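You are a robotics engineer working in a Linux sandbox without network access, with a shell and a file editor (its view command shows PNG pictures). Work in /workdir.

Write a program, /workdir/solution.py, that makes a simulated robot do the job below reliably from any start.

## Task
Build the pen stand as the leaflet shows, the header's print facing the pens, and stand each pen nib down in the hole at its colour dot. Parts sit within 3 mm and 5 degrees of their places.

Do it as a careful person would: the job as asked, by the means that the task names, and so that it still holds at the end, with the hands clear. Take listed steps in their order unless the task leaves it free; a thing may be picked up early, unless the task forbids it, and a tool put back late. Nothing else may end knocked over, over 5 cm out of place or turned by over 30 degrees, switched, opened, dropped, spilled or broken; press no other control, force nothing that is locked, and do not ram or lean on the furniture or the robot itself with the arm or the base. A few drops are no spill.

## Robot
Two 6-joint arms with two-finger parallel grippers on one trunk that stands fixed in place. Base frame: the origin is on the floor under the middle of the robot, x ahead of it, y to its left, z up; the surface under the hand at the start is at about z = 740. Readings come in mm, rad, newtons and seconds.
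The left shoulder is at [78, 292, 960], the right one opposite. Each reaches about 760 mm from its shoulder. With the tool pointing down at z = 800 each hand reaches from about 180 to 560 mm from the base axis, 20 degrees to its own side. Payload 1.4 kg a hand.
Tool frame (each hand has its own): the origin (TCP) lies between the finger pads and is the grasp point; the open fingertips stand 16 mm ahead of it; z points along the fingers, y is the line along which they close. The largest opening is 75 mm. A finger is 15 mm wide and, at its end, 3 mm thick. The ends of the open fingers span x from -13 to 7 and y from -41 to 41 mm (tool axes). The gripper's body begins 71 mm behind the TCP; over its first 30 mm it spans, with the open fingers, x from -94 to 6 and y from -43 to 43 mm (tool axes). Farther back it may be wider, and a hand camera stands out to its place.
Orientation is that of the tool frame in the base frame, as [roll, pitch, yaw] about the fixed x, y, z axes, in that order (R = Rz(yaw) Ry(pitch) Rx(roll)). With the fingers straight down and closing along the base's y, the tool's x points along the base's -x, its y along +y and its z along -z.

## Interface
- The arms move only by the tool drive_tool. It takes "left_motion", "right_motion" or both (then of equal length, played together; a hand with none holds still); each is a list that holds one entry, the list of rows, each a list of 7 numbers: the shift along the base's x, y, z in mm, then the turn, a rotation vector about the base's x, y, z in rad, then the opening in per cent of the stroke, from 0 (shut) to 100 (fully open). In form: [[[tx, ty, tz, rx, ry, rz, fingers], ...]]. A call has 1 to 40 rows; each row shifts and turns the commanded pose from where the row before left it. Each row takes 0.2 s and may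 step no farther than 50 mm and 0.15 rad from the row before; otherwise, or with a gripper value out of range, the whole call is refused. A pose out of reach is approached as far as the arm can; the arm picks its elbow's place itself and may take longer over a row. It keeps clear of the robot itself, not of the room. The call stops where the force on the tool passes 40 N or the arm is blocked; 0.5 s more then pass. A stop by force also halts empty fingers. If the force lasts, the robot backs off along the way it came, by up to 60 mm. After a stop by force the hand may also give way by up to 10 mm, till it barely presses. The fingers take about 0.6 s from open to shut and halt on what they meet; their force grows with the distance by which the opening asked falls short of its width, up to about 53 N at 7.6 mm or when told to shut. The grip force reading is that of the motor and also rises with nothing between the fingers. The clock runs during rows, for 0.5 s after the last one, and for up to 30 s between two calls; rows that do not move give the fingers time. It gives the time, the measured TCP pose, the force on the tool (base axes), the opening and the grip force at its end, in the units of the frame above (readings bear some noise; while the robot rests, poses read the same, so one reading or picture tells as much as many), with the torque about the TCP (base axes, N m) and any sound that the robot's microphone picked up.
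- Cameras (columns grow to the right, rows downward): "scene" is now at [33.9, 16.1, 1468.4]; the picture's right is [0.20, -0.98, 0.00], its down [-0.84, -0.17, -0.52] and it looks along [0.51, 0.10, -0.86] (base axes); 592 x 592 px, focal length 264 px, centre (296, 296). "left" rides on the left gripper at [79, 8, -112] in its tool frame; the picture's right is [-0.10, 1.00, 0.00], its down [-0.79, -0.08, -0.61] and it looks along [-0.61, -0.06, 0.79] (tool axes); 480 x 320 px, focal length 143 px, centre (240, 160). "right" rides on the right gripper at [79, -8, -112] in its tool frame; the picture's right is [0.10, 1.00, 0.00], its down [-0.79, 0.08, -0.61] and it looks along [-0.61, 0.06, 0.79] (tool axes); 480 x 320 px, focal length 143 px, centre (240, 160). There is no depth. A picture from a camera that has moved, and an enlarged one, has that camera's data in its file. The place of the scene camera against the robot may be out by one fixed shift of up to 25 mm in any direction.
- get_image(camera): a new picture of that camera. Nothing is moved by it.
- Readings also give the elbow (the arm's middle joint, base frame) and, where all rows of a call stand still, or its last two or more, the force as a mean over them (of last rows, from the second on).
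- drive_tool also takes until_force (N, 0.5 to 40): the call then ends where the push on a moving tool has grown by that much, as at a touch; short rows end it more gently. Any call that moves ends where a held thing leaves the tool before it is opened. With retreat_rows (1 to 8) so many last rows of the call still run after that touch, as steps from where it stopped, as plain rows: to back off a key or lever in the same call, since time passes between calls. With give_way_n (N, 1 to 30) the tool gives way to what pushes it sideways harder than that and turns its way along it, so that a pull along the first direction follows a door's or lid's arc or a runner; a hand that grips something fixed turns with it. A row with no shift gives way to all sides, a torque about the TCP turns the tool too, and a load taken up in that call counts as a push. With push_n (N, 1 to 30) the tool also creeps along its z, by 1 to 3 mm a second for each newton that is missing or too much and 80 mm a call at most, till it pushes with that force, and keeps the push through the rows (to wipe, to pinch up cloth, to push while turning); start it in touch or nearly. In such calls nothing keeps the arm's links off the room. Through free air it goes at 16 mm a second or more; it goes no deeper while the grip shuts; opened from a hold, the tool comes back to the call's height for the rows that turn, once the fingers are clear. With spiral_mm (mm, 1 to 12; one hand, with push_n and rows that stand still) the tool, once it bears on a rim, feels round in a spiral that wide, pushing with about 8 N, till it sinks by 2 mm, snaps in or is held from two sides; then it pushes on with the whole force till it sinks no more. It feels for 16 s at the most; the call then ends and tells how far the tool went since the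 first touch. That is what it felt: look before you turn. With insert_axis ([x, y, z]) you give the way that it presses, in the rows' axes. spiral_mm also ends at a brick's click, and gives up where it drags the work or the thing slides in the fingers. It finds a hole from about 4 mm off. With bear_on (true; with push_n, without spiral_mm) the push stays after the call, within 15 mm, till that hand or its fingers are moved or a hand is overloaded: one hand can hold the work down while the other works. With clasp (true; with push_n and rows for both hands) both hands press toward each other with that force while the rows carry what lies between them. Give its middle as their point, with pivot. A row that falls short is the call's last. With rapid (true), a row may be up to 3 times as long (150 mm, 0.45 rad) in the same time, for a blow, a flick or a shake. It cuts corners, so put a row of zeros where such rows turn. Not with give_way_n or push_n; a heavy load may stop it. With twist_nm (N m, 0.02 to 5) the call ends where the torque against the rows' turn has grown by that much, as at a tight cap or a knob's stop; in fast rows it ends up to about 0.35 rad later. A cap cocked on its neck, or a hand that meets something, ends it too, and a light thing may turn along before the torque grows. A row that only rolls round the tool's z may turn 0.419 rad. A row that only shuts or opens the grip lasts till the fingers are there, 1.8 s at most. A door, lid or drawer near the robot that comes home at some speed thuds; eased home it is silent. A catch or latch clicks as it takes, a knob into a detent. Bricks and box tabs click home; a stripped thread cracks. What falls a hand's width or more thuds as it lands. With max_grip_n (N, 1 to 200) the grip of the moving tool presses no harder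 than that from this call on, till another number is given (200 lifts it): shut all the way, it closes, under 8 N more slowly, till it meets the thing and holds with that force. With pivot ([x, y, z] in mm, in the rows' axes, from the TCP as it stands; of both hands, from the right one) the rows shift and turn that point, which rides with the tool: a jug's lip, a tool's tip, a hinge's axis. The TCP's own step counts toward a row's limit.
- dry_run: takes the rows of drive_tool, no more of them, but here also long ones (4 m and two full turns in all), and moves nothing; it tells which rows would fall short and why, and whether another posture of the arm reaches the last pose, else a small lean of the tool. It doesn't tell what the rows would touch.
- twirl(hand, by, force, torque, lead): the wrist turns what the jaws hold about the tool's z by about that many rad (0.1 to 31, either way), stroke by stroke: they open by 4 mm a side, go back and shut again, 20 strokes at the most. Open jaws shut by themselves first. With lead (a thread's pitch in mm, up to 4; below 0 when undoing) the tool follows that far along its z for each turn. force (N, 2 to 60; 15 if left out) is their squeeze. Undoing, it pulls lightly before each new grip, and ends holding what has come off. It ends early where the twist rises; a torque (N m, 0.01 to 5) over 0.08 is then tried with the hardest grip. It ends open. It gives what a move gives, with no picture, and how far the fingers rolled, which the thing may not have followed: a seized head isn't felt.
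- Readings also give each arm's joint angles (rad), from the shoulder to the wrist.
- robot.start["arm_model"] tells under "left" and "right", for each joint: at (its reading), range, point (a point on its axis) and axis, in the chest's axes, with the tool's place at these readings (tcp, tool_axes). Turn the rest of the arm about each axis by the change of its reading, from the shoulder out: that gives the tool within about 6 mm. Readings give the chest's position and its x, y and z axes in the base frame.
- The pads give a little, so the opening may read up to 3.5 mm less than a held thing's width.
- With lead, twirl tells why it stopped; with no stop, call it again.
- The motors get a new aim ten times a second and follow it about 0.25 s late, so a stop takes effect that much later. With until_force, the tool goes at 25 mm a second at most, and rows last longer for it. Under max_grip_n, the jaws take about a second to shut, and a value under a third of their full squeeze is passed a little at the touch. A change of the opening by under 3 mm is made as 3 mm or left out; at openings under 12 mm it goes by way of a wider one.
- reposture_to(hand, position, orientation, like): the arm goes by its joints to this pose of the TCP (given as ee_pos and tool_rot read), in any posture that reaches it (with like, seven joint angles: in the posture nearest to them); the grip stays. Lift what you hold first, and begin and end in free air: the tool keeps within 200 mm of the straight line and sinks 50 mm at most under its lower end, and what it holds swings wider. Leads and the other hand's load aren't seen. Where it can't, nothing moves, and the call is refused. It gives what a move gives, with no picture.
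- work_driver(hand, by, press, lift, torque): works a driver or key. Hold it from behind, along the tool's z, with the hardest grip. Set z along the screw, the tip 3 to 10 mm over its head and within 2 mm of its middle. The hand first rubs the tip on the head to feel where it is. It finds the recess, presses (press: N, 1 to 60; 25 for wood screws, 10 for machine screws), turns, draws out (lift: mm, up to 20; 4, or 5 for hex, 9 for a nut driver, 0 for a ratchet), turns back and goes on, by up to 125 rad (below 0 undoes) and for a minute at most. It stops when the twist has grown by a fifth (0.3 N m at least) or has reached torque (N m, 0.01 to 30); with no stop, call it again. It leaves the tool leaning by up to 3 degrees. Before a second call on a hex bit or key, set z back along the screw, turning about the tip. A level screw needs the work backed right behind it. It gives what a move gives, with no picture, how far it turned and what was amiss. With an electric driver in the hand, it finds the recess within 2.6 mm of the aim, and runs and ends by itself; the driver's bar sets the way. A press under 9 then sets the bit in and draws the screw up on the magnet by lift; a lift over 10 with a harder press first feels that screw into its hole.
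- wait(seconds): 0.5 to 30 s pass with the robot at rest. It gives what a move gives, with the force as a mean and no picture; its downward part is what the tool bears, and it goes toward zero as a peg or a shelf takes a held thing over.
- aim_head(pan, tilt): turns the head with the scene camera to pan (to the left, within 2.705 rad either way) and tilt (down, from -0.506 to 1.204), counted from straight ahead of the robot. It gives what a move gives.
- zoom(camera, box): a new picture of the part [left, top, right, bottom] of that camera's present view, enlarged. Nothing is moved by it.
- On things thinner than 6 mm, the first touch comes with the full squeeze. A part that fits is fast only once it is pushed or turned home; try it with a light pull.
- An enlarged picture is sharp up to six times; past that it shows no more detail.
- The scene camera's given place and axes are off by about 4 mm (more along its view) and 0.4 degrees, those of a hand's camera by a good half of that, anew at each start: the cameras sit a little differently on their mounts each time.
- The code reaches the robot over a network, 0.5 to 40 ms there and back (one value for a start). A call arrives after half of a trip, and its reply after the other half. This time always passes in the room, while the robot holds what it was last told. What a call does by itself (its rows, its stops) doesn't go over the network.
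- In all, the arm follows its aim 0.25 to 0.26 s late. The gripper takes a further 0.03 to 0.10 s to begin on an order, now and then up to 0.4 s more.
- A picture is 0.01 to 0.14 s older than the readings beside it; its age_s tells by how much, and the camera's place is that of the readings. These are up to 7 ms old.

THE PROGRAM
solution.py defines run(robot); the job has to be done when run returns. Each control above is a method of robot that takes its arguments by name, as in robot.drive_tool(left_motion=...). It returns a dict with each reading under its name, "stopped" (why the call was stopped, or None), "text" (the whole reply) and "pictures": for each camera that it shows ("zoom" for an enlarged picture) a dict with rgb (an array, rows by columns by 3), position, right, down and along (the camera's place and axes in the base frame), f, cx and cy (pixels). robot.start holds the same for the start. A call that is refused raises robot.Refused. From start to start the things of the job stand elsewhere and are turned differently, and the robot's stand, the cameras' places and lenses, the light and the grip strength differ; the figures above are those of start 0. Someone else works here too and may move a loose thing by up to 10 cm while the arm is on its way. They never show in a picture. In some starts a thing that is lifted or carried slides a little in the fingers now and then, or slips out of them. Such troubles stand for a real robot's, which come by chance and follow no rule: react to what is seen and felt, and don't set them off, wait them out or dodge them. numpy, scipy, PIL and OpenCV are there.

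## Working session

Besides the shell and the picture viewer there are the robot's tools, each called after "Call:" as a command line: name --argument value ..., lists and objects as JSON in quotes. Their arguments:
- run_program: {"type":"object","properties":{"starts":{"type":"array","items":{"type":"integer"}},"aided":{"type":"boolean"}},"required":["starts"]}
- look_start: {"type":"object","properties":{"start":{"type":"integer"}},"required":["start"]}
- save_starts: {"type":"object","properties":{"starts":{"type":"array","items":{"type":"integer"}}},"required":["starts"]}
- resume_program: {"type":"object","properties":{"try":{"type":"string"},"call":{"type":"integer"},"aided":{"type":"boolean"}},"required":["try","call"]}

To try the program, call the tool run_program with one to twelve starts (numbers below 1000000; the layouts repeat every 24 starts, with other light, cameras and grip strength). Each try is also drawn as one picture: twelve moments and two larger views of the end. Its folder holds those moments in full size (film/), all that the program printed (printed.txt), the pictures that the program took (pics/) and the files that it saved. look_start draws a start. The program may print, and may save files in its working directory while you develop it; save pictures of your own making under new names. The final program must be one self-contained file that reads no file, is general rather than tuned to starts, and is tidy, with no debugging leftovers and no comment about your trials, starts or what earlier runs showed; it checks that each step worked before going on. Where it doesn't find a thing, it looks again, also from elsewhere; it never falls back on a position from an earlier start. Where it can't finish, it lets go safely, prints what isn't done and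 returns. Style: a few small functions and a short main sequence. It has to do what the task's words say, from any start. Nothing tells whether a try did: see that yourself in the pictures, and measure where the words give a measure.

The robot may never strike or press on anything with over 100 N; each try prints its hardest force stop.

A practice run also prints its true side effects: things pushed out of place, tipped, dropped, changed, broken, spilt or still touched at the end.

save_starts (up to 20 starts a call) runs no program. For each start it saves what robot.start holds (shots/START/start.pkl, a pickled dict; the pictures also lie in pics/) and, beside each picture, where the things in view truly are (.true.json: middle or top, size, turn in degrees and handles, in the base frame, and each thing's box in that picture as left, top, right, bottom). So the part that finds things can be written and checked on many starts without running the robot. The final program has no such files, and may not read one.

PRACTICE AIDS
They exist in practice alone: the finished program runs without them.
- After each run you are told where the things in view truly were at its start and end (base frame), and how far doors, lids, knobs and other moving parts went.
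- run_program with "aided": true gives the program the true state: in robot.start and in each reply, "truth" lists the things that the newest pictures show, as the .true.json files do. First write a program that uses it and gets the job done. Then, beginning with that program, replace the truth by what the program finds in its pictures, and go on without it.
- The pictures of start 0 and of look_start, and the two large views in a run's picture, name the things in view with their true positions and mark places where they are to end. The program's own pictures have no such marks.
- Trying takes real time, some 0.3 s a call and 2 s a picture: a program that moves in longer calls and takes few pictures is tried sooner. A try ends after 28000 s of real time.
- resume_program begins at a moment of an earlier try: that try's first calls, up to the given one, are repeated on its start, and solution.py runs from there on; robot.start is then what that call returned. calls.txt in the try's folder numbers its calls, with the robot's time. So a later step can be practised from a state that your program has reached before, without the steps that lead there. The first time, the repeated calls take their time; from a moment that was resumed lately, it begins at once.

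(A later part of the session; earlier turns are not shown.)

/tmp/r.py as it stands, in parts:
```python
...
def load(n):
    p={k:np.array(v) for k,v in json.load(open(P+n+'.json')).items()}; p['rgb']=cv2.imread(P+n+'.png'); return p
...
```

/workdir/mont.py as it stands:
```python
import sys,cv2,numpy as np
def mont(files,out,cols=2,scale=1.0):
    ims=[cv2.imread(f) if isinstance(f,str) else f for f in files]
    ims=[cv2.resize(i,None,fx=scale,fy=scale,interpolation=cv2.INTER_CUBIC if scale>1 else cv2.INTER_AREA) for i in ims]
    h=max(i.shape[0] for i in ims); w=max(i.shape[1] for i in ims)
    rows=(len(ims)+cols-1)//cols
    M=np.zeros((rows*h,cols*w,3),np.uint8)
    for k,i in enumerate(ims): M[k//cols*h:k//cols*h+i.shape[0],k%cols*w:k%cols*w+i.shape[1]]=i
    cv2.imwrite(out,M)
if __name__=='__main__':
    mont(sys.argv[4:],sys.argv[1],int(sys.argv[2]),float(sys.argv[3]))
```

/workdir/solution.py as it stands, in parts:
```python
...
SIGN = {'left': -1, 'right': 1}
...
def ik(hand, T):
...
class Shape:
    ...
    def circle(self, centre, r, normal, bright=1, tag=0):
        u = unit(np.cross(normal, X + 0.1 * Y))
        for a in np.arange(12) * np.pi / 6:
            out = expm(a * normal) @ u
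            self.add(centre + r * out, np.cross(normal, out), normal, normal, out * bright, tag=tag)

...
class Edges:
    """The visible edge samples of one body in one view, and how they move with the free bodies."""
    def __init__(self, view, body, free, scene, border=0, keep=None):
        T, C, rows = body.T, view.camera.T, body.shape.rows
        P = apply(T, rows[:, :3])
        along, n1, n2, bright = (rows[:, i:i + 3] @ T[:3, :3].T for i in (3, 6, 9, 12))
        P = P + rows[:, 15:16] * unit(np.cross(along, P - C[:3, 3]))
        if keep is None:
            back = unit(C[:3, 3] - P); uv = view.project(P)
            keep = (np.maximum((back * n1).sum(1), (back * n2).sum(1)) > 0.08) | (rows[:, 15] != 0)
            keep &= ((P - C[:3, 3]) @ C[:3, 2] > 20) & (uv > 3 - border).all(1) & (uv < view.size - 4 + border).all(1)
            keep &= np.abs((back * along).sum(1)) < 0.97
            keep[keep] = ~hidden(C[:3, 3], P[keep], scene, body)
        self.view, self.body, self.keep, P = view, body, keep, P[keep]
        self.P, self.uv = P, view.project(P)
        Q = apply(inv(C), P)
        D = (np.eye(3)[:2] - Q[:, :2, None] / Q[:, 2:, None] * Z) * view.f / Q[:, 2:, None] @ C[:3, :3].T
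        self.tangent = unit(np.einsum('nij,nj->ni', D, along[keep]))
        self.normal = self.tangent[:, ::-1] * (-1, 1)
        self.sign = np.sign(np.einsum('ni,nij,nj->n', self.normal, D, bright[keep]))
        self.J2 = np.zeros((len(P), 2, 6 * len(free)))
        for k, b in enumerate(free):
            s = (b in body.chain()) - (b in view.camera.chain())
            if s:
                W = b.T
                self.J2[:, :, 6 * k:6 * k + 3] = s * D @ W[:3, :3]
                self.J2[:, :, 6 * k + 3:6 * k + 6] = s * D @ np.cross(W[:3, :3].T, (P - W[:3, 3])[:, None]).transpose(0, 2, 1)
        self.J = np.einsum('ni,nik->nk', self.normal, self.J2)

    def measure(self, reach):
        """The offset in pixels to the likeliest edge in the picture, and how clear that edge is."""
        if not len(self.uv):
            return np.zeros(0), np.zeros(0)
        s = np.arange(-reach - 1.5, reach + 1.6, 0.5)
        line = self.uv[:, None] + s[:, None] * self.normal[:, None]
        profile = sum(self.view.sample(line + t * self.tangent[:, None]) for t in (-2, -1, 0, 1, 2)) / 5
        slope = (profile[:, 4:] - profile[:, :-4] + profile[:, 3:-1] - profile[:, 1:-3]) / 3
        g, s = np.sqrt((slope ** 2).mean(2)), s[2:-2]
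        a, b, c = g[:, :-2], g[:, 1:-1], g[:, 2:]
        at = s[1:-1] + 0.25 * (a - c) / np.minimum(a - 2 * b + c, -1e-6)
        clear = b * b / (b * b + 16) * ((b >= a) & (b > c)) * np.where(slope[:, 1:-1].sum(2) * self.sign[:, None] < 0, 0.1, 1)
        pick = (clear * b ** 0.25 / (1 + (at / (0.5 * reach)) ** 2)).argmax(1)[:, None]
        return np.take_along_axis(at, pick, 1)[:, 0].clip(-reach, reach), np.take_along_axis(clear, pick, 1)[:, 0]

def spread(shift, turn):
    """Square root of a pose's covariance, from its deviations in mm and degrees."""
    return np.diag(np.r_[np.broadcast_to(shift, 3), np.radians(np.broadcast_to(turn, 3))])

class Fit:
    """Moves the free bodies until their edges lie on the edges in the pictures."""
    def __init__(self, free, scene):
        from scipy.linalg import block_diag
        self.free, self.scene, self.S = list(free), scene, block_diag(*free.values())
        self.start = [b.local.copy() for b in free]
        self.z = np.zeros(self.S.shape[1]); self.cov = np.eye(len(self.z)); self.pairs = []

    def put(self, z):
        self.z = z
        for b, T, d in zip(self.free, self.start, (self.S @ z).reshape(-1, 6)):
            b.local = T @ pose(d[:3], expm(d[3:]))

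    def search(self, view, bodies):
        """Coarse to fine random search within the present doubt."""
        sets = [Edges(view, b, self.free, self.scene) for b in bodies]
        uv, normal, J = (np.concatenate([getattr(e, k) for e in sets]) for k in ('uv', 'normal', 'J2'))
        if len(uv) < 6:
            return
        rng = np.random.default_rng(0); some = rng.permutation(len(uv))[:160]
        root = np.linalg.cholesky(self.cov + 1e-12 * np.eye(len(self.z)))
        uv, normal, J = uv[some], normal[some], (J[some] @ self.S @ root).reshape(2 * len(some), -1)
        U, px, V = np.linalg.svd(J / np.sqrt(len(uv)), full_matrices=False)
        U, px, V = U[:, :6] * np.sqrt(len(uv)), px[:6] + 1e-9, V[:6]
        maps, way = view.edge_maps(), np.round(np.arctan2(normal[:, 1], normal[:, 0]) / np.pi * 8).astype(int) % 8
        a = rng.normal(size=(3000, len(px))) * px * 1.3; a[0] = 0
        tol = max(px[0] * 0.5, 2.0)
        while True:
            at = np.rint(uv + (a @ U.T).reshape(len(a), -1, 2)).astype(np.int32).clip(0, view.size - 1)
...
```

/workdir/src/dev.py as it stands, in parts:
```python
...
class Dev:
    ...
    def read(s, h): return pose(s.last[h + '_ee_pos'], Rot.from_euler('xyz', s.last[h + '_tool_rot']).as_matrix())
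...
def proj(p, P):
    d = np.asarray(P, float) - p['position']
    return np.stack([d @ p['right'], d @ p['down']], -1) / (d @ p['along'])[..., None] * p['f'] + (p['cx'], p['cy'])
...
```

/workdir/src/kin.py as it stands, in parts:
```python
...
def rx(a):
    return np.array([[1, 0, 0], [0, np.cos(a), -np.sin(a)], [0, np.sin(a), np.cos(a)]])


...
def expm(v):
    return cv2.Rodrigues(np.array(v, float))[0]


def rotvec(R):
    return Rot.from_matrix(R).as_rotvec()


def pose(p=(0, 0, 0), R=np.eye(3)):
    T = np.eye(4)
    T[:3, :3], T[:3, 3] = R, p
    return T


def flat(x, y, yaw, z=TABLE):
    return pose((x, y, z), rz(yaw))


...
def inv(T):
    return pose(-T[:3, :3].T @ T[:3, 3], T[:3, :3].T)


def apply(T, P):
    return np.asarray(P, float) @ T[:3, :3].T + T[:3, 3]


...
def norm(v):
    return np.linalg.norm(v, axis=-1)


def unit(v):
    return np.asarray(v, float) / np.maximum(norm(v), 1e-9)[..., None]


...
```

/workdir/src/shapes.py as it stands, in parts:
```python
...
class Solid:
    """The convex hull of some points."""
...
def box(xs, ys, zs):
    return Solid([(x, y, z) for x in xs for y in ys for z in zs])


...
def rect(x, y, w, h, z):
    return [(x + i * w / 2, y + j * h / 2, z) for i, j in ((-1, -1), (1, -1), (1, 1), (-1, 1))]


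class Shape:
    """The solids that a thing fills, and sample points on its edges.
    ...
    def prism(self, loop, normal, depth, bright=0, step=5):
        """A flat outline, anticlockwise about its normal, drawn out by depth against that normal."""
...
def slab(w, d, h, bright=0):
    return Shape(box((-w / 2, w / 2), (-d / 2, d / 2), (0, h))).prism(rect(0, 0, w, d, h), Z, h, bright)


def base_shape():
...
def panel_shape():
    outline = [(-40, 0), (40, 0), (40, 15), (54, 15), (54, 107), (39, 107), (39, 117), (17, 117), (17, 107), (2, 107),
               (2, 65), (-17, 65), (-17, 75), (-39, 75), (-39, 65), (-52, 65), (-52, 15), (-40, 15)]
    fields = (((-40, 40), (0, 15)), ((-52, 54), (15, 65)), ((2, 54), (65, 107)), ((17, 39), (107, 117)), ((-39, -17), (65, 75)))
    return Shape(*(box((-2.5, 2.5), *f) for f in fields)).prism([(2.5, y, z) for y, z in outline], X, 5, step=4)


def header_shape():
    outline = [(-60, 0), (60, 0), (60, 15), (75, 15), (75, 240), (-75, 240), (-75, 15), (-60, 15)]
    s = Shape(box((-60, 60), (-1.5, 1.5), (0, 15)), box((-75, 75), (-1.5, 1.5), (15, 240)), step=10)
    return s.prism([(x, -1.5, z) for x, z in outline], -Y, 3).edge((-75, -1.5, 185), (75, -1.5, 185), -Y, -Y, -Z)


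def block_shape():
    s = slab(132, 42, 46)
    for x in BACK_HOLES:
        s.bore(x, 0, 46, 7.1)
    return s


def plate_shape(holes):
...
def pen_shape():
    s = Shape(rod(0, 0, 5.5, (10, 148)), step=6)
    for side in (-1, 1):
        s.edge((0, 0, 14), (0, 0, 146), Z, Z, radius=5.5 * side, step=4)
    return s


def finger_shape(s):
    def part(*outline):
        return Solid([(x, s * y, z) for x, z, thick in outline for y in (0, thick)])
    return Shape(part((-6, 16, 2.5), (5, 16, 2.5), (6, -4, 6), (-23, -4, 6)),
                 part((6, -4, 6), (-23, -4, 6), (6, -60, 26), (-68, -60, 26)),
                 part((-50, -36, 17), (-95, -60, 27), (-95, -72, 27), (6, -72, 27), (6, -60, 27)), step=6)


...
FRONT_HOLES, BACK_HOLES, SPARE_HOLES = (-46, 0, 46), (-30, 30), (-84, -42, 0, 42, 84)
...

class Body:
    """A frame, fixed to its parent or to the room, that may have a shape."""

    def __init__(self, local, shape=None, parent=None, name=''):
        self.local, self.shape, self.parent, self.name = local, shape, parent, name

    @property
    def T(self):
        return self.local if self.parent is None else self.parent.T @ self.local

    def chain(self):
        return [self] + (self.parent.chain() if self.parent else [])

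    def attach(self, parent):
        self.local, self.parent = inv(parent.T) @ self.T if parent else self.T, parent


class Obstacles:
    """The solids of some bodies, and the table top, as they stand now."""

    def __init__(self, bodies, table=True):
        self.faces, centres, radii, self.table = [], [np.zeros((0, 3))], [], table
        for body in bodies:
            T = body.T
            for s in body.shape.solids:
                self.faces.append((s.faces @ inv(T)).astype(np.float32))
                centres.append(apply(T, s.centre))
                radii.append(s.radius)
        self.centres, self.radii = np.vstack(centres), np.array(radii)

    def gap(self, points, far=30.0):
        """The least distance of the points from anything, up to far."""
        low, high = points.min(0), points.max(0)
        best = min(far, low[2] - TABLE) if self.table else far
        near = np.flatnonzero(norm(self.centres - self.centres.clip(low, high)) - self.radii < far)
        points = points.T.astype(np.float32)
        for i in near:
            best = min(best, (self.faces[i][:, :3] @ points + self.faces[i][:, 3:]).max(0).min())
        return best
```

View /tmp/m.png

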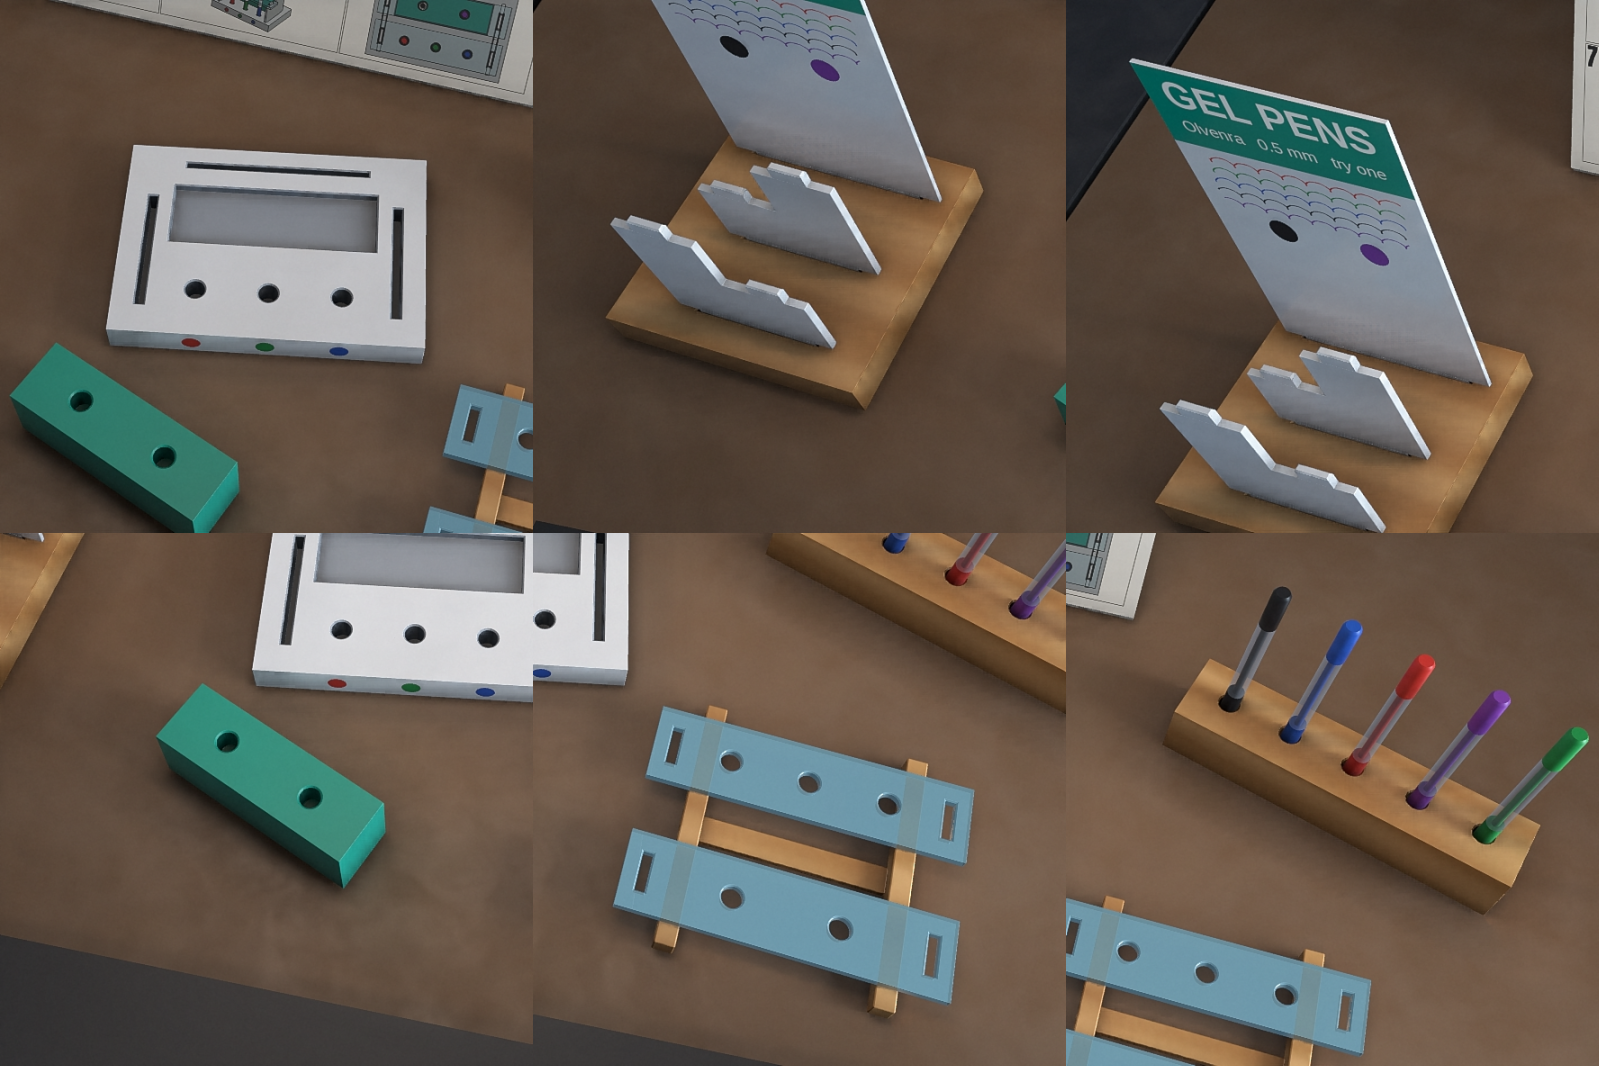

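```bash
cd /workdir && cp src/vis.py src/vis_old.py && python3 - <<'E'
s=open('src/shapes.py').read()
s=s.replace('''def finger_shape(s):
    def part(*outline):
        return Solid([(x, s * y, z) for x, z, thick in outline for y in (0, thick)])
    return Shape(part((-6, 16, 2.5), (5, 16, 2.5), (6, -4, 6), (-23, -4, 6)),
                 part((6, -4, 6), (-23, -4, 6), (6, -60, 26), (-68, -60, 26)),
                 part((-50, -36, 17), (-95, -60, 27), (-95, -72, 27), (6, -72, 27), (6, -60, 27)), step=6)
''','''def rest_shape():
    s = Shape(box((-66, -54), (-75, 75), (0, 14)), box((54, 66), (-75, 75), (0, 14)), box((-54, 54), (-8, 8), (0, 7)))
    return s.prism(rect(-60, 0, 12, 150, 14), Z, 14, 1).prism(rect(60, 0, 12, 150, 14), Z, 14, 1)


def finger_shape(s):
    def part(*outline):
        return Solid([(x, s * y, z) for x, z, thick in outline for y in (0, thick)])
    return Shape(part((-6, 16, 2.5), (5, 16, 2.5), (6, -4, 6), (-23, -4, 6)),
                 part((6, -4, 6), (-23, -4, 6), (6, -60, 26), (-68, -60, 26)),
                 part((-50, -36, 17), (-95, -60, 27), (-95, -72, 27), (6, -72, 27), (6, -60, 27)), step=6)
''')
a=s.index('class Body:'); b=s.index('class Obstacles:')
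s=s[:a]+'''def spread(shift, turn):
    """A pose's covariance, from its deviations in mm and degrees."""
    return np.diag(np.r_[np.broadcast_to(shift, 3), np.radians(np.broadcast_to(turn, 3))] ** 2 + 1e-12)


class Body:
    """A frame, fixed to its parent or to the room, with the covariance of its pose and perhaps a shape."""

    def __init__(self, local, shape=None, parent=None, name='', doubt=spread(0, 0)):
        self.local, self.shape, self.parent, self.name, self.doubt = local, shape, parent, name, doubt

    @property
    def T(self):
        return self.local if self.parent is None else self.parent.T @ self.local

    def chain(self):
        return [self] + (self.parent.chain() if self.parent else [])

    def attach(self, parent):
        self.local, self.parent = inv(parent.T) @ self.T if parent else self.T, parent

    def loosen(self, shift, turn):
        self.doubt = self.doubt + spread(shift, turn)

    def root(self):
        return np.linalg.cholesky(self.doubt)

    def learn(self, z, cov):
        self.doubt = self.root() @ cov @ self.root().T + spread(0.05, 0.02)


'''+s[b:]
open('src/shapes.py','w').write(s)
E
cat > src/vis.py <<'E'


# ---------------------------------------------------------------- fitting shapes to pictures

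def hidden(eye, points, bodies, own=None):
    """Which points the bodies cover from the eye."""
    out = np.zeros(len(points), bool)
    for body in bodies:
        T = inv(body.T)
        start = apply(T, eye)
        rays = apply(T, points) - start
        length = norm(rays)
        for solid in body.shape.solids:
            to = solid.centre - start
            near = np.flatnonzero(~out & (to @ to - (rays @ to / length).clip(0, length) ** 2 < (solid.radius + 1) ** 2))
            if len(near):
                rate = rays[near] @ solid.faces[:, :3].T
                t = -(solid.faces[:, :3] @ start + solid.faces[:, 3] + (0.4 if body is own else -0.8)) / np.where(rate == 0, 1e-9, rate)
                enter, leave = np.where(rate < 0, t, 0).max(1).clip(0), np.where(rate >= 0, t, 9).min(1)
                out[near] = enter < np.minimum(leave, 1 - 0.3 / length[near])
    return out


def camera_pose(pic):
    u, _, v = np.linalg.svd(np.stack([pic['right'], pic['down'], pic['along']], 1))
    return pose(pic['position'], u @ v)


class View:
    """A picture, and the body of the camera that took it."""

    def __init__(self, pic, camera):
        self.camera, self.f, self.c = camera, float(pic['f']), np.array([pic['cx'], pic['cy']], float) - 0.5
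        self.rgb, self._maps = np.asarray(pic['rgb'], np.float32), None
        self.size = np.array(self.rgb.shape[1::-1])

    def project(self, P):
        Q = apply(inv(self.camera.T), P)
        return Q[..., :2] / np.maximum(Q[..., 2:], 1) * self.f + self.c

    def sample(self, uv):
        uv = uv.astype(np.float32)
        return cv2.remap(self.rgb, uv[..., 0], uv[..., 1], cv2.INTER_LINEAR, borderMode=cv2.BORDER_REPLICATE)

    def miss(self, uv, normal):
        """The distance in pixels from each point to the nearest edge that runs across its normal."""
        if self._maps is None:
            soft = cv2.GaussianBlur(np.sqrt(self.rgb + 20) * 20, (0, 0), 1.05)
            gx, gy = (cv2.Sobel(soft, cv2.CV_32F, i, 1 - i) for i in (1, 0))
            top = (gx * gx + gy * gy).argmax(2)[..., None]
            gx, gy = (np.take_along_axis(g, top, 2)[..., 0] for g in (gx, gy))
            edges = cv2.Canny(gx.astype(np.int16), gy.astype(np.int16), 14, 26, L2gradient=True) > 0
            turn = np.arctan2(gy, gx) / np.pi * 8
            self._maps = np.stack([cv2.distanceTransform((~edges | (np.abs((turn - k + 4) % 8 - 4) > 0.9)).astype(np.uint8), cv2.DIST_L2, 3)
                                   for k in range(8)])
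        at = np.rint(uv).astype(np.int32).clip(0, self.size - 1)
        return self._maps[np.round(np.arctan2(normal[:, 1], normal[:, 0]) / np.pi * 8).astype(int) % 8, at[..., 1], at[..., 0]]


class Edges:
    """The visible edge samples of one body in one view, and how they move with the free bodies."""

    def __init__(self, view, body, scene=(), free=(), keep=None):
        T, C, samples = body.T, view.camera.T, body.shape.samples
        P = apply(T, samples[:, :3])
        along, n1, n2, bright = (samples[:, i:i + 3] @ T[:3, :3].T for i in (3, 6, 9, 12))
        P = P + samples[:, 15:] * unit(np.cross(along, P - C[:3, 3]))
        if keep is None:
            back, uv = unit(C[:3, 3] - P), view.project(P)
            keep = (np.maximum((back * n1).sum(1), (back * n2).sum(1)) > 0.08) | (samples[:, 15] != 0)
            keep &= ((P - C[:3, 3]) @ C[:3, 2] > 20) & (uv > 3).all(1) & (uv < view.size - 4).all(1)
            keep &= np.abs((back * along).sum(1)) < 0.97
            keep[keep] = ~hidden(C[:3, 3], P[keep], scene, body)
        self.view, self.body, self.keep, self.P = view, body, keep, P[keep]
        self.uv, Q = view.project(self.P), apply(inv(C), self.P)
        D = (np.eye(3)[:2] - Q[:, :2, None] / Q[:, 2:, None] * Z) * view.f / Q[:, 2:, None] @ C[:3, :3].T
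        self.tangent = unit(np.einsum('nij,nj->ni', D, along[keep]))
        self.normal = self.tangent[:, ::-1] * (-1, 1)
        self.sign = np.sign(np.einsum('ni,nij,nj->n', self.normal, D, bright[keep]))
        self.motion = np.zeros((len(Q), 2, 6 * len(free)))
        for k, b in enumerate(free):
            sense = (b in body.chain()) - (b in view.camera.chain())
            if sense:
                R, arms = b.T[:3, :3], self.P - b.T[:3, 3]
                self.motion[:, :, 6 * k:6 * k + 3] = sense * D @ R
                self.motion[:, :, 6 * k + 3:6 * k + 6] = sense * D @ np.cross(R.T, arms[:, None]).transpose(0, 2, 1)
        self.J = np.einsum('ni,nik->nk', self.normal, self.motion)

    def measure(self, reach):
        """The offset in pixels to the likeliest edge in the picture, and how clear that edge is."""
        if not len(self.uv):
            return np.zeros(0), np.zeros(0)
        s = np.arange(-reach - 1.5, reach + 1.6, 0.5)
        line = self.uv[:, None] + s[:, None] * self.normal[:, None]
        profile = sum(self.view.sample(line + t * self.tangent[:, None]) for t in (-2, -1, 0, 1, 2)) / 5
        slope = (profile[:, 4:] - profile[:, :-4] + profile[:, 3:-1] - profile[:, 1:-3]) / 3
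        g = np.sqrt((slope ** 2).mean(2))
        a, b, c = g[:, :-2], g[:, 1:-1], g[:, 2:]
        at = s[3:-3] + 0.25 * (a - c) / np.minimum(a - 2 * b + c, -1e-6)
        clear = b * b / (b * b + 16) * ((b >= a) & (b > c)) * np.where(slope[:, 1:-1].sum(2) * self.sign[:, None] < 0, 0.1, 1)
        pick = (clear * b ** 0.25 / (1 + (at / (0.5 * reach)) ** 2)).argmax(1)[:, None]
        return np.take_along_axis(at, pick, 1)[:, 0].clip(-reach, reach), np.take_along_axis(clear, pick, 1)[:, 0]


class Fit:
    """Moves the free bodies, within their doubts, until the edges lie on those in the pictures."""

    def __init__(self, free, scene):
        self.free, self.scene, self.start = list(free), scene, [b.local for b in free]
        self.roots = [b.root() for b in free]
        self.S = block_diag(*self.roots)
        self.z, self.cov, self.sets = np.zeros(self.S.shape[1]), np.eye(self.S.shape[1]), []

    def put(self, z):
        self.z = z
        for body, T, d in zip(self.free, self.start, (self.S @ z).reshape(-1, 6)):
            body.local = T @ pose(d[:3], expm(d[3:]))

    def search(self, view, bodies):
        """A random search from coarse to fine."""
        sets = [Edges(view, b, self.scene, self.free) for b in bodies]
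        uv, normal, J = (np.concatenate([getattr(e, k) for e in sets]) for k in ('uv', 'normal', 'motion'))
        if len(uv) < 8:
            return
        rng = np.random.default_rng(0)
        some, root = rng.permutation(len(uv))[:160], np.linalg.cholesky(self.cov + 1e-12 * np.eye(len(self.z)))
        uv, normal, J = uv[some], normal[some], (J[some] @ self.S @ root).reshape(2 * len(some), -1)
        U, px, V = np.linalg.svd(J / np.sqrt(len(uv)), full_matrices=False)
        U, px, V = U[:, :6] * np.sqrt(len(uv)), px[:6] + 1e-9, V[:6]
        if px[0] < 1:
            return
        tries, tolerance = rng.normal(size=(2000, 6)) * px * 1.3 * (np.arange(2000) > 0)[:, None], max(px[0] * 0.5, 2.0)
        while True:
            cost = np.minimum(view.miss(uv + (tries @ U.T).reshape(len(tries), -1, 2), normal) / tolerance, 1).mean(1)
            best = distinct(tries[np.argsort(cost + 0.006 * ((tries / px) ** 2).sum(1))[:400]], 0.5 * tolerance, 12)
            if tolerance < 1.6:
                return self.put(self.z + root @ V.T @ (best[0] / px))
            tries = np.repeat(best, 80, 0)
            size = rng.uniform(0.3, 1, (len(tries), 1)) * (np.arange(len(tries)) % 80 > 0)[:, None]
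            tries += rng.normal(size=tries.shape) * np.minimum(0.45 * tolerance, px) * size
            tolerance *= 0.7

    def refine(self, reaches):
        for reach in reaches:
            self.sets = [Edges(e.view, e.body, free=self.free, keep=e.keep) for e in self.sets]
            found = [e.measure(reach) for e in self.sets]
            d, clear = (np.concatenate(v) for v in zip(*found))
            J, dz = np.concatenate([e.J for e in self.sets]) @ self.S, np.zeros(len(self.z))
            for _ in range(5):
                weight = clear / (1 + ((d - J @ dz) / (0.3 * reach)) ** 2) ** 2
                self.cov = np.linalg.inv(J.T * weight @ J + np.eye(len(dz)))
                dz = self.cov @ (J.T @ (weight * d) - self.z)
            self.put(self.z + dz)
        for e, (d, clear) in zip(self.sets, found):
            e.hits = (np.abs(d - e.J @ self.S @ dz) < 1.2) & (clear > 0.25)

    def add(self, view, *bodies):
        self.search(view, bodies)
        self.sets += [Edges(view, b, self.scene) for b in bodies]
        self.refine((5, 3, 2, 2))
        return self

    def support(self, *bodies, view=None):
        """The share of the bodies' visible samples that found an edge; few samples count for little."""
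        hits = np.concatenate([[]] + [e.hits for e in self.sets if e.body in bodies and view in (None, e.view)])
        return hits.sum() / (len(hits) + 8)

    def undo(self):
        self.put(0 * self.z)

    def keep(self):
        ends = np.cumsum([root.shape[1] for root in self.roots])
        for body, a, b in zip(self.free, np.r_[0, ends], ends):
            body.learn(self.z[a:b], self.cov[a:b, a:b])


def distinct(rows, apart, most):
    """The first rows that lie apart from each other."""
    kept = []
    while len(rows) and len(kept) < most:
        kept.append(rows[0])
        rows = rows[norm(rows - rows[0]) > apart]
    return np.array(kept)


def scan_table(view, group, rests, others):
    """The likeliest poses of a group's first body anywhere on the table, in any of its ways of resting."""
    body, found, rng = group[0], [], np.random.default_rng(0)
    shifts = np.stack(np.meshgrid(*[np.arange(-135, 136, 9)] * 2, [0]), -1).reshape(-1, 3)
    for k, rest in enumerate(rests):
        for yaw, x, y in itertools.product(np.radians(np.arange(0, 360, 7.5)), (290, 560), (-410, -137, 137, 410)):
            body.local = flat(x, y, yaw) @ rest
            sets = [Edges(view, b, group) for b in group]
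            P, normal = np.vstack([e.P for e in sets]), np.vstack([e.normal for e in sets])
            some = rng.permutation(len(P))[:70]
            if len(some) > 10:
                cost = np.minimum(view.miss(view.project(P[some] + shifts[:, None]), normal[some]) / (view.f / 90), 1).mean(1)
                found += [(cost[i], x + shifts[i, 0], y + shifts[i, 1], 80 * np.cos(yaw), 80 * np.sin(yaw), 99 * k) for i in np.argsort(cost)[:4]]
    return [flat(x, y, np.arctan2(s, c)) @ rests[round(k / 99)] for x, y, c, s, k in distinct(np.array(sorted(found))[:, 1:], 22, 12)]
E
sed -i '1s/^/import itertools\n/' src/kin.py
cat > src/dbg.py <<'E'
def draw(view, fit=None, bodies=(), scene=(), s=2):
    im = cv2.resize(view.rgb[..., ::-1].astype(np.uint8), None, fx=s, fy=s, interpolation=cv2.INTER_CUBIC)
    def pt(u): return tuple(int(v) for v in np.round(((u + .5) * s - .5) * 16).clip(-1e5, 1e5))
    for e in (fit.sets if fit else []):
        if e.view is view:
            for u, t, h in zip(e.uv, e.tangent, e.hits):
                cv2.line(im, pt(u - t), pt(u + t), (0, 255, 0) if h else (0, 0, 255), 1, cv2.LINE_AA, 4)
    for b in bodies:
        e = Edges(view, b, scene)
        for u, t in zip(e.uv, e.tangent): cv2.line(im, pt(u - t), pt(u + t), (0, 255, 255), 1, cv2.LINE_AA, 4)
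    return im
def draw_solids(im, view, bodies, s=2):
    for b in bodies:
        for so in b.shape.solids:
            W = apply(b.T, so.corners)
            if apply(inv(view.camera.T), W)[:, 2].min() < 5: continue
            cv2.polylines(im, [cv2.convexHull((((view.project(W) + .5) * s - .5)).astype(np.int32))], True, (255, 0, 255), 1)
    return im
def p6(T): return np.round(np.r_[T[:3, 3], np.degrees(rotvec(T[:3, :3]))], 2)
np.set_printoptions(suppress=True, linewidth=200, precision=2)
import json, pickle, time
def true_things(st):
    T={}
    for c in ('scene','left','right'):
        for t in json.load(open(f'/workdir/shots/{st%24}/pics/000_{c}.true.json'))['things']: T[(t['name'],tuple(t['centre']))]=t
    return [T[k] for k in sorted(T)]
def true_pose(st,n): return [flat(*t['centre'][:2],np.radians(t['yaw'])) for t in true_things(st) if n in t['name']][0]
def load_pic(f):
    p=json.load(open(f[:-4]+'.json')); p['rgb']=cv2.imread(f)[...,::-1]; return p
E
cat start0/pics/000_scene.json; cat > /tmp/t1.py <<'E'
for f in ('kin','shapes','vis','dbg'): exec(open(f'/workdir/src/{f}.py').read())
def groups():
    base=Body(np.eye(4),base_shape(),name='stand base'); block=Body(np.eye(4),block_shape(),name='step block')
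    rack=Body(np.eye(4),slab(170,170,26,1),name='slotted'); pb=Body(np.eye(4),slab(220,50,40,1),name='pen block'); rest=Body(np.eye(4),rest_shape(),name='plate rest')
    return [[base],[block],[rack,Body(flat(8,-60,np.pi/2,11),panel_shape(),rack),Body(flat(8,-5,-np.pi/2,11),panel_shape(),rack),Body(pose((0,54.5,11),rx(-.04)),header_shape(),rack)],
      [pb]+[Body(pose((x,0,6)),pen_shape(),pb) for x in SPARE_HOLES],[rest,Body(pose((0,40,14)),plate_shape(FRONT_HOLES),rest),Body(pose((0,-40,14)),plate_shape(BACK_HOLES),rest)]]
for st in (0,22,16,14):
    p=load_pic(f'/workdir/runs/008_start{st}/pics/003_scene.png'); v=View(p,Body(camera_pose(p)))
    for g in groups():
        t=time.time(); C=scan_table(v,g,[np.eye(4)],[]); t=time.time()-t
        out=[]
        for T in C:
            g[0].local=T; g[0].doubt=spread((6,6,6),(.3,.3,4)); F=Fit(g[:1],g).add(v,*g); d=p6(inv(true_pose(st,g[0].name))@g[0].T)
            out.append((round(F.support(*g),2),len(out),round(norm(d[:2])),round(d[5])))
        print(st,g[0].name,round(t,1),sorted(out)[::-1][:5])
E
python3 /tmp/t1.py | sed 's/np.float64//g'
```

```text
{"position": [33.9, 16.1, 1468.4], "right": [0.1972, -0.9804, 0.0], "down": [-0.8394, -0.1688, -0.5166], "along": [0.5065, 0.1019, -0.8562], "f": 264.1, "cx": 296.0, "cy": 296.0, "age_s": 0.105}0 stand base 1.8 [((0.98), 0, 6, 1), ((0.81), 1, 6, -180), ((0.51), 3, 248, -12), ((0.5), 4, 256, -12), ((0.48), 5, 329, -13)]
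0 step block 1.5 [((0.93), 1, 8, -180), ((0.93), 0, 8, 0), ((0.88), 4, 402, 18), ((0.87), 3, 402, -162), ((0.82), 10, 428, 17)]
0 slotted 2.3 [((0.95), 0, 7, 0), ((0.69), 7, 468, -2), ((0.68), 9, 482, 174), ((0.66), 10, 523, 91), ((0.66), 4, 508, -5)]
0 pen block 2.5 [((0.9), 1, 10, 0), ((0.89), 11, 13, -180), ((0.89), 2, 8, 1), ((0.88), 9, 6, 0), ((0.88), 4, 8, -180)]
0 plate rest 2.1 [((0.95), 1, 8, 0), ((0.92), 0, 8, -180), ((0.72), 9, 253, -167), ((0.7), 8, 263, 13), ((0.69), 4, 15, 0)]
22 stand base 1.8 [((0.98), 10, 3, 0), ((0.98), 0, 3, -1), ((0.83), 1, 3, 180), ((0.55), 6, 247, -178), ((0.5), 4, 239, -180)]
22 step block 1.5 [((0.88), 1, 3, 179), ((0.88), 0, 3, -1), ((0.84), 10, 596, 127), ((0.82), 9, 617, 127), ((0.81), 3, 617, -53)]
22 slotted 2.5 [((0.95), 0, 4, -1), ((0.68), 1, 148, -178), ((0.67), 6, 148, 179), ((0.66), 8, 249, -176), ((0.63), 5, 297, -177)]
22 pen block 2.4 [((0.9), 0, 3, 0), ((0.89), 1, 3, 180), ((0.88), 11, 8, 179), ((0.88), 10, 3, 0), ((0.88), 2, 7, -1)]
22 plate rest 1.9 [((0.91), 0, 2, -1), ((0.88), 1, 2, 179), ((0.75), 7, 795, -162), ((0.71), 11, 788, 16), ((0.71), 5, 772, -162)]
16 stand base 1.7 [((0.97), 0, 2, 0), ((0.81), 2, 3, -180), ((0.59), 10, 448, 49), ((0.59), 7, 429, 32), ((0.54), 6, 312, 21)]
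16 step block 1.6 [((0.95), 1, 2, -180), ((0.93), 2, 2, 0), ((0.9), 5, 599, 77), ((0.9), 3, 592, 72), ((0.9), 0, 592, -108)]
16 slotted 2.6 [((0.95), 0, 3, 0), ((0.73), 6, 134, -163), ((0.7), 3, 139, -175), ((0.67), 10, 447, -106), ((0.66), 9, 529, -15)]
16 pen block 2.6 [((0.94), 8, 5, -180), ((0.94), 2, 5, -1), ((0.93), 1, 2, 179), ((0.93), 0, 1, -1), ((0.8), 3, 22, 177)]
16 plate rest 2.2 [((0.89), 0, 1, 0), ((0.86), 1, 1, -180), ((0.76), 4, 741, -173), ((0.75), 2, 312, -19), ((0.72), 11, 731, 23)]Traceback (most recent call last):
  File "/tmp/t1.py", line 8, in <module>
    p=load_pic(f'/workdir/runs/008_start{st}/pics/003_scene.png'); v=View(p,Body(camera_pose(p)))
  File "<string>", line 29, in load_pic
FileNotFoundError: [Errno 2] No such file or directory: '/workdir/runs/008_start14/pics/003_scene.json'
```

```bash
cd /workdir && cat > /tmp/t2.py <<'E'
for f in ('kin','shapes','vis','dbg'): exec(open(f'/workdir/src/{f}.py').read())
for st in range(24):
    p=load_pic(f'/workdir/shots/{st}/pics/000_scene.png'); v=View(p,Body(camera_pose(p)))
    def col(n,pts): return np.median(v.sample(v.project(apply(true_pose(st,n),pts))[None])[0],0).astype(int)
    g=np.array([(x,y,740) for x in range(220,620,20) for y in range(-400,400,20)])
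    print(st,np.median(v.sample(v.project(g)[None])[0],0).astype(int),col('stand base',[(x,-58,22) for x in range(-80,81,10)]),col('step block',[(x,0,46) for x in (-55,-10,0,10,55)]),col('plate rest',[(x,y,20) for x in (-15,15) for y in (-52,52,-28,28)]),col('pen block',[(x,-15,40) for x in range(-100,101,10)]),col('slotted',[(x,54.5,100) for x in range(-60,61,10)]))
E
python3 /tmp/t2.py
```

```text
0 [101  83  68] [191 195 204] [ 38 123 109] [ 91 132 152] [91 63 36] [132 139 150]
1 [130 120 107] [254 255 255] [ 95 198 181] [129 185 209] [140 128 113] [151 158 170]
2 [88 77 64] [189 195 201] [ 49 130 115] [ 79 118 137] [144 109  71] [113 118 126]
3 [79 65 51] [48 46 43] [ 45 123 103] [ 78 110 121] [46 44 42] [131 136 139]
4 [130 105  88] [255 254 254] [106 205 182] [144 186 208] [207 153 100] [225 230 242]
5 [88 75 60] [206 203 200] [ 77 143 125] [ 87 122 136] [35 35 34] [129 131 135]
6 [109  93  74] [220 224 224] [ 71 169 146] [104 133 143] [140 107  68] [110 126 143]
7 [75 73 68] [162 187 214] [ 49 133 130] [ 69 116 150] [126 105  76] [130 159 190]
8 [113  92  75] [224 219 223] [ 43 142 128] [ 85 122 145] [60 55 55] [144 147 159]
9 [115  96  81] [237 236 239] [ 73 163 148] [155 205 228] [181 132  86] [177 187 205]
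10 [83 76 63] [177 184 190] [ 51 117 106] [ 64  91 104] [133 103  68] [ 91  97 104]
11 [100  81  68] [208 208 217] [ 41 140 121] [ 92 132 155] [150 109  72] [126 138 156]
12 [90 82 71] [198 215 228] [ 60 141 133] [49 68 79] [105  88  62] [108 119 129]
13 [180 162 139] [254 253 254] [148 248 232] [171 227 245] [239 180 117] [195 198 206]
14 [70 61 52] [153 164 175] [26 87 81] [ 67 106 128] [104  82  55] [ 88  98 110]
15 [97 85 75] [220 229 241] [ 69 144 137] [ 98 141 162] [101  71  40] [44 49 54]
16 [107  88  72] [216 215 215] [ 72 146 131] [ 97 135 151] [145 109  70] [131 135 144]
17 [85 76 63] [197 200 204] [ 50 121 108] [ 79 114 135] [131  98  64] [100 105 112]
18 [100  92  77] [206 212 214] [ 72 158 142] [ 98 141 161] [153 121  81] [42 50 53]
19 [71 56 47] [157 153 156] [ 50 109  95] [ 67  99 121] [118  85  54] [173 182 195]
20 [87 72 58] [174 178 185] [ 19 105  94] [ 90 128 151] [121  89  58] [151 159 169]
21 [109  94  76] [67 71 69] [ 99 190 163] [122 169 184] [73 71 67] [101  98  90]
22 [90 79 70] [175 186 207] [ 52 123 119] [ 82 123 150] [142 110  77] [130 141 159]
23 [105  91  78] [231 237 242] [ 84 173 159] [114 163 188] [55 57 62] [199 217 235]
```

```bash
cd /workdir && python3 - <<'E'
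import pickle,numpy as np
for f in ('kin','dbg'): exec(open(f'/workdir/src/{f}.py').read())
for st in range(0,24,3):
    s=pickle.load(open(f'shots/{st}/start.pkl','rb'))
    print(st,s['chest position'],s['chest axes'][0],[ (np.degrees(ik(h,pose(s[h+'_ee_pos'],Rot.from_euler('xyz',s[h+'_tool_rot']).as_matrix()))-np.delete(s[h+'_joint angles'],2))).round(2) for h in SIGN], s['left_ee_pos'][2],s['right_ee_pos'][2])
print(s.keys())
D=pickle.load(open('runs/008_start0/data.pkl','rb'))
print([(d['cam'],d['tag']) for d in D][:14],len(D))
D=pickle.load(open('runs/009_start22/data.pkl','rb'))
print([(d['cam'],d['tag'],d['box'] and [int(b) for b in d['box']]) for d in D])
E
cat runs/008_start0/solution.py | tail -42; python3 mont.py /tmp/m.png 2 1.5 start0/pics/000_left.png start0/pics/000_right.png
```

```text
0 [-0.1, 0.0, 960.0] [1.0, 0.0004, 0.0] [array([-0.05, -0.02, -0.03,  0.03,  0.02, -0.01]), array([ 0.03,  0.01, -0.03, -0.03, -0.04, -0.06])] 1012.5 1008.9
3 [0.0, 0.0, 959.9] [1.0, 0.0004, 0.0] [array([ 0.07, -0.05,  0.04, -0.04, -0.  , -0.02]), array([-0.01,  0.08, -0.07,  0.03, -0.03,  0.03])] 1012.7 1012.6
6 [0.0, -0.1, 959.9] [1.0, 0.0, 0.0] [array([0.07, 0.01, 0.04, 0.04, 0.02, 0.1 ]), array([-0.05, -0.03, -0.  , -0.08,  0.01,  0.04])] 1012.3 1011.0
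9 [0.1, -0.1, 960.1] [1.0, 0.0, 0.0] [array([-0.06, -0.07,  0.03, -0.04, -0.09, -0.03]), array([-0.  , -0.01, -0.07,  0.  , -0.06,  0.02])] 1012.4 1010.6
12 [0.2, -0.0, 960.1] [1.0, 0.0004, 0.0] [array([ 0.02, -0.11,  0.01, -0.09,  0.09,  0.04]), array([-0.  , -0.09,  0.04, -0.02,  0.01,  0.03])] 1013.0 1011.3
15 [-0.0, 0.1, 960.0] [1.0, 0.0004, 0.0] [array([-0.06,  0.01, -0.03,  0.07,  0.06, -0.08]), array([-0.06,  0.04, -0.08,  0.03, -0.01, -0.09])] 1012.3 1010.1
18 [0.0, -0.1, 960.0] [1.0, 0.0004, 0.0] [array([-0.07, -0.04,  0.11, -0.04,  0.01, -0.04]), array([ 0.05,  0.1 , -0.08,  0.02, -0.01,  0.02])] 1012.7 1011.3
21 [-0.1, 0.1, 960.1] [1.0, 0.0, 0.0] [array([-0.03,  0.02,  0.04,  0.  , -0.06, -0.01]), array([-0.03,  0.02,  0.03, -0.1 , -0.02,  0.12])] 1012.5 1012.5
dict_keys(['stopped', 'text', 'time', 'left_ee_pos', 'left_tool_rot', 'left_wrist_force', 'left_ft_torque', 'left_gripper_width', 'left_finger_force', 'left_joint angles', 'left_elbow', 'right_ee_pos', 'right_tool_rot', 'right_wrist_force', 'right_ft_torque', 'right_gripper_width', 'right_finger_force', 'right_joint angles', 'right_elbow', 'chest position', 'chest axes', 'head pan, tilt', 'pictures', 'arm_model'])
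[('scene', ''), ('scene', 'stand base'), ('scene', 'slotted'), ('scene', 'header'), ('scene', 'step block'), ('scene', 'three-hole'), ('scene', 'pen block'), ('left', 'arm'), ('left', 'arm'), ('left', 'arm'), ('left', 'arm'), ('left', 'arm'), ('left', 'arm'), ('left', 'arm')] 75
[('scene', '', None), ('scene', 'grip', [278, 177, 418, 317]), ('scene', 'grip', [278, 177, 418, 317]), ('scene', 'grip', [277, 186, 417, 326]), ('scene', 'grip', [277, 186, 417, 326]), ('right', 'finger', [150, 110, 330, 230]), ('right', 'finger', [150, 110, 330, 230]), ('right', 'finger', [150, 110, 330, 230]), ('right', 'finger', [150, 110, 330, 230]), ('right', 'three-hole', None), ('right', 'three-hole', [146, 0, 305, 159]), ('right', 'three-hole', None), ('right', 'three-hole', [155, 0, 453, 108]), ('right', 'two-hole', None), ('right', 'two-hole', [55, 0, 281, 142]), ('right', 'stick pen', None), ('right', 'stick pen', [218, 3, 288, 135]), ('right', 'step block', None), ('right', 'step block', [201, 2, 295, 170])]
def proj(p, P):
    d = np.asarray(P, float) - p['position']
    return np.stack([d @ p['right'], d @ p['down']], -1) / (d @ p['along'])[..., None] * p['f'] + (p['cx'], p['cy'])
def truth(robot):
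    return robot.start['truth']
def tool(p, yaw=0, tilt=0): return pose(p, rz(np.radians(yaw)) @ ry(-np.radians(tilt)) @ DOWN)
def cam_of(h, T):
    s = -SIGN[h]
    R = np.array([[-0.10 * s, 1, 0], [-0.79, -0.08 * s, -0.61], [-0.61, -0.06 * s, 0.79]]).T
    C = T @ pose((79, 8 * s, -112), R)
    return dict(position=C[:3, 3], right=C[:3, 0], down=C[:3, 1], along=C[:3, 2], f=142.7, cx=240, cy=160)
def thing(robot, name): return [t for t in robot.start['truth'] if name in t['name']]
def tpose(t): return pose(t['centre'], rz(np.radians(t['yaw'])))
def corners(t): return apply(tpose(t), np.array([[i, j, k] for i in (-.5, .5) for j in (-.5, .5) for k in (-.5, .5)]) * t['size'])
def box_of(p, P, pad, W=480, H=320):
    uv = proj(p, P); a = np.maximum(uv.min(0) - pad, 0); b = np.minimum(uv.max(0) + pad, (W, H)); return [*a, *b]
PARK = {'left': tool((170, 480, 1010), 50), 'right': tool((170, -480, 1010), -50)}
def run(robot):
    d=Dev(robot); rng=np.random.default_rng(1); t0=time.time()
    for h in SIGN: d.joint(h,PARK[h])
    sc=d.shot('scene'); robot.start['truth']=robot.start['truth']+d.data[-1]['truth']
    for n in ('stand base','slotted','header','step block','three-hole','pen block'):
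        t=thing(robot,n)[0]; c=proj(sc,np.array(t['centre'])); d.shot('scene',[c[0]-55,c[1]-55,c[0]+55,c[1]+55],n)
    b=thing(robot,'stand base')[0]; tp=0; npic=0
    for h in SIGN:
        Ts=[]
        while len(Ts)<22:
            T=tool(np.array([b['centre'][0],b['centre'][1],0])+rng.uniform((-170,-90,820),(30,60,930)),rng.uniform(-150,150),0)
            T[:3,:3]=expm(rng.normal(0,.3,3)*[1,1,0])@T[:3,:3]
            c=cam_of(h,T); uv=proj(c,corners(b))
            if margin(ik(h,T))<.08 or c['position'][2]<900 or uv[:,1].min()<5 or uv[:,1].max()>185 or abs(uv[:,0]-240).max()>235 or ((corners(b)-c['position'])@c['along']).min()<50: continue
            Ts.append(T)
        Ts.sort(key=lambda T:ik(h,T)[5]); Ts=Ts[::2]+Ts[1::2][::-1]
        d.joint(h,tool((300,-60*SIGN[h],960),40*SIGN[h]))
        for i,T in enumerate(Ts):
            d.joint(h,T); t1=time.time(); d.shot(h,box_of(cam_of(h,d.read(h)),corners(b),22),'arm'); tp+=time.time()-t1; npic+=1
            if i%7==3:
                for v in ((4,0,0),(-4,0,0),(0,4,0),(0,-4,0)):
                    d.line(h,pose(v)@d.cmd[h]); d.shot(h,box_of(cam_of(h,d.read(h)),corners(b),22),'arm')
        d.joint(h,tool((300,-60*SIGN[h],960),40*SIGN[h])); d.joint(h,PARK[h])
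    print('time',time.time()-t0,tp/npic)
    d.save()
```

View /tmp/m.png

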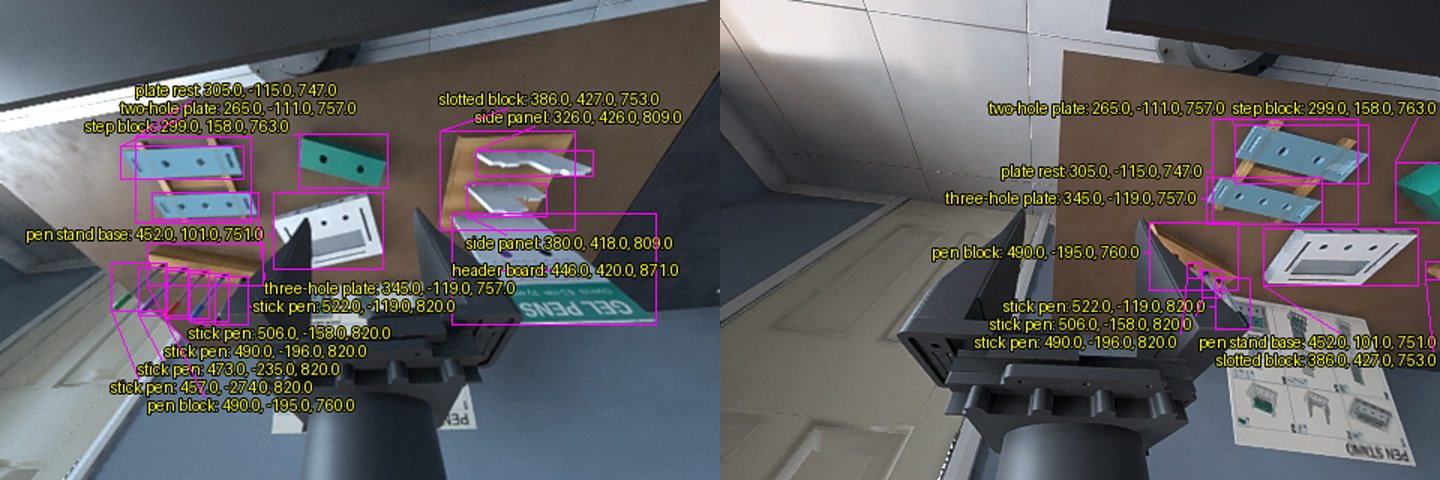

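```bash
cd /workdir && cat > /tmp/t3.py <<'E'
for f in ('kin','shapes','vis','dbg'): exec(open(f'/workdir/src/{f}.py').read())
exec(open('mont.py').read().split("if __name__")[0])
D=pickle.load(open('runs/009_start22/data.pkl','rb'))
ims=[]
for d in D:
    if d['tag']!='finger': continue
    s=d['state']; T=pose(s['right_ee_pos'],Rot.from_euler('xyz',s['right_tool_rot']).as_matrix()); w=s['right_gripper_width']
    tool=Body(T); cam=Body(inv(T)@camera_pose(d['pic']),parent=tool); v=View(d['pic'],cam)
    F=[Body(pose((0,k*w/2,0)),finger_shape(k),tool) for k in (-1,1)]
    im=cv2.resize(np.clip((v.rgb[...,::-1]/255)**.6*300,0,255).astype(np.uint8),None,fx=2,fy=2,interpolation=cv2.INTER_CUBIC)
    for b in F:
        for so in b.shape.solids[:2]:
            for u in v.project(apply(b.T,so.corners)): cv2.circle(im,tuple(int(x) for x in (u+.5)*2),2,(0,0,255),-1)
    ims.append(im); print(w,p6(cam.local))
mont(ims,'/tmp/m.png',2,.85)
E
python3 /tmp/t3.py
```

```text
74.9 [  79.58   -6.97 -111.51  -30.56  -27.83   81.1 ]
45.1 [  79.29   -6.97 -111.67  -30.51  -27.75   81.11]
23.1 [  79.36   -6.97 -111.67  -30.51  -27.76   81.15]
0.0 [  79.36   -6.97 -111.67  -30.51  -27.77   81.15]
```

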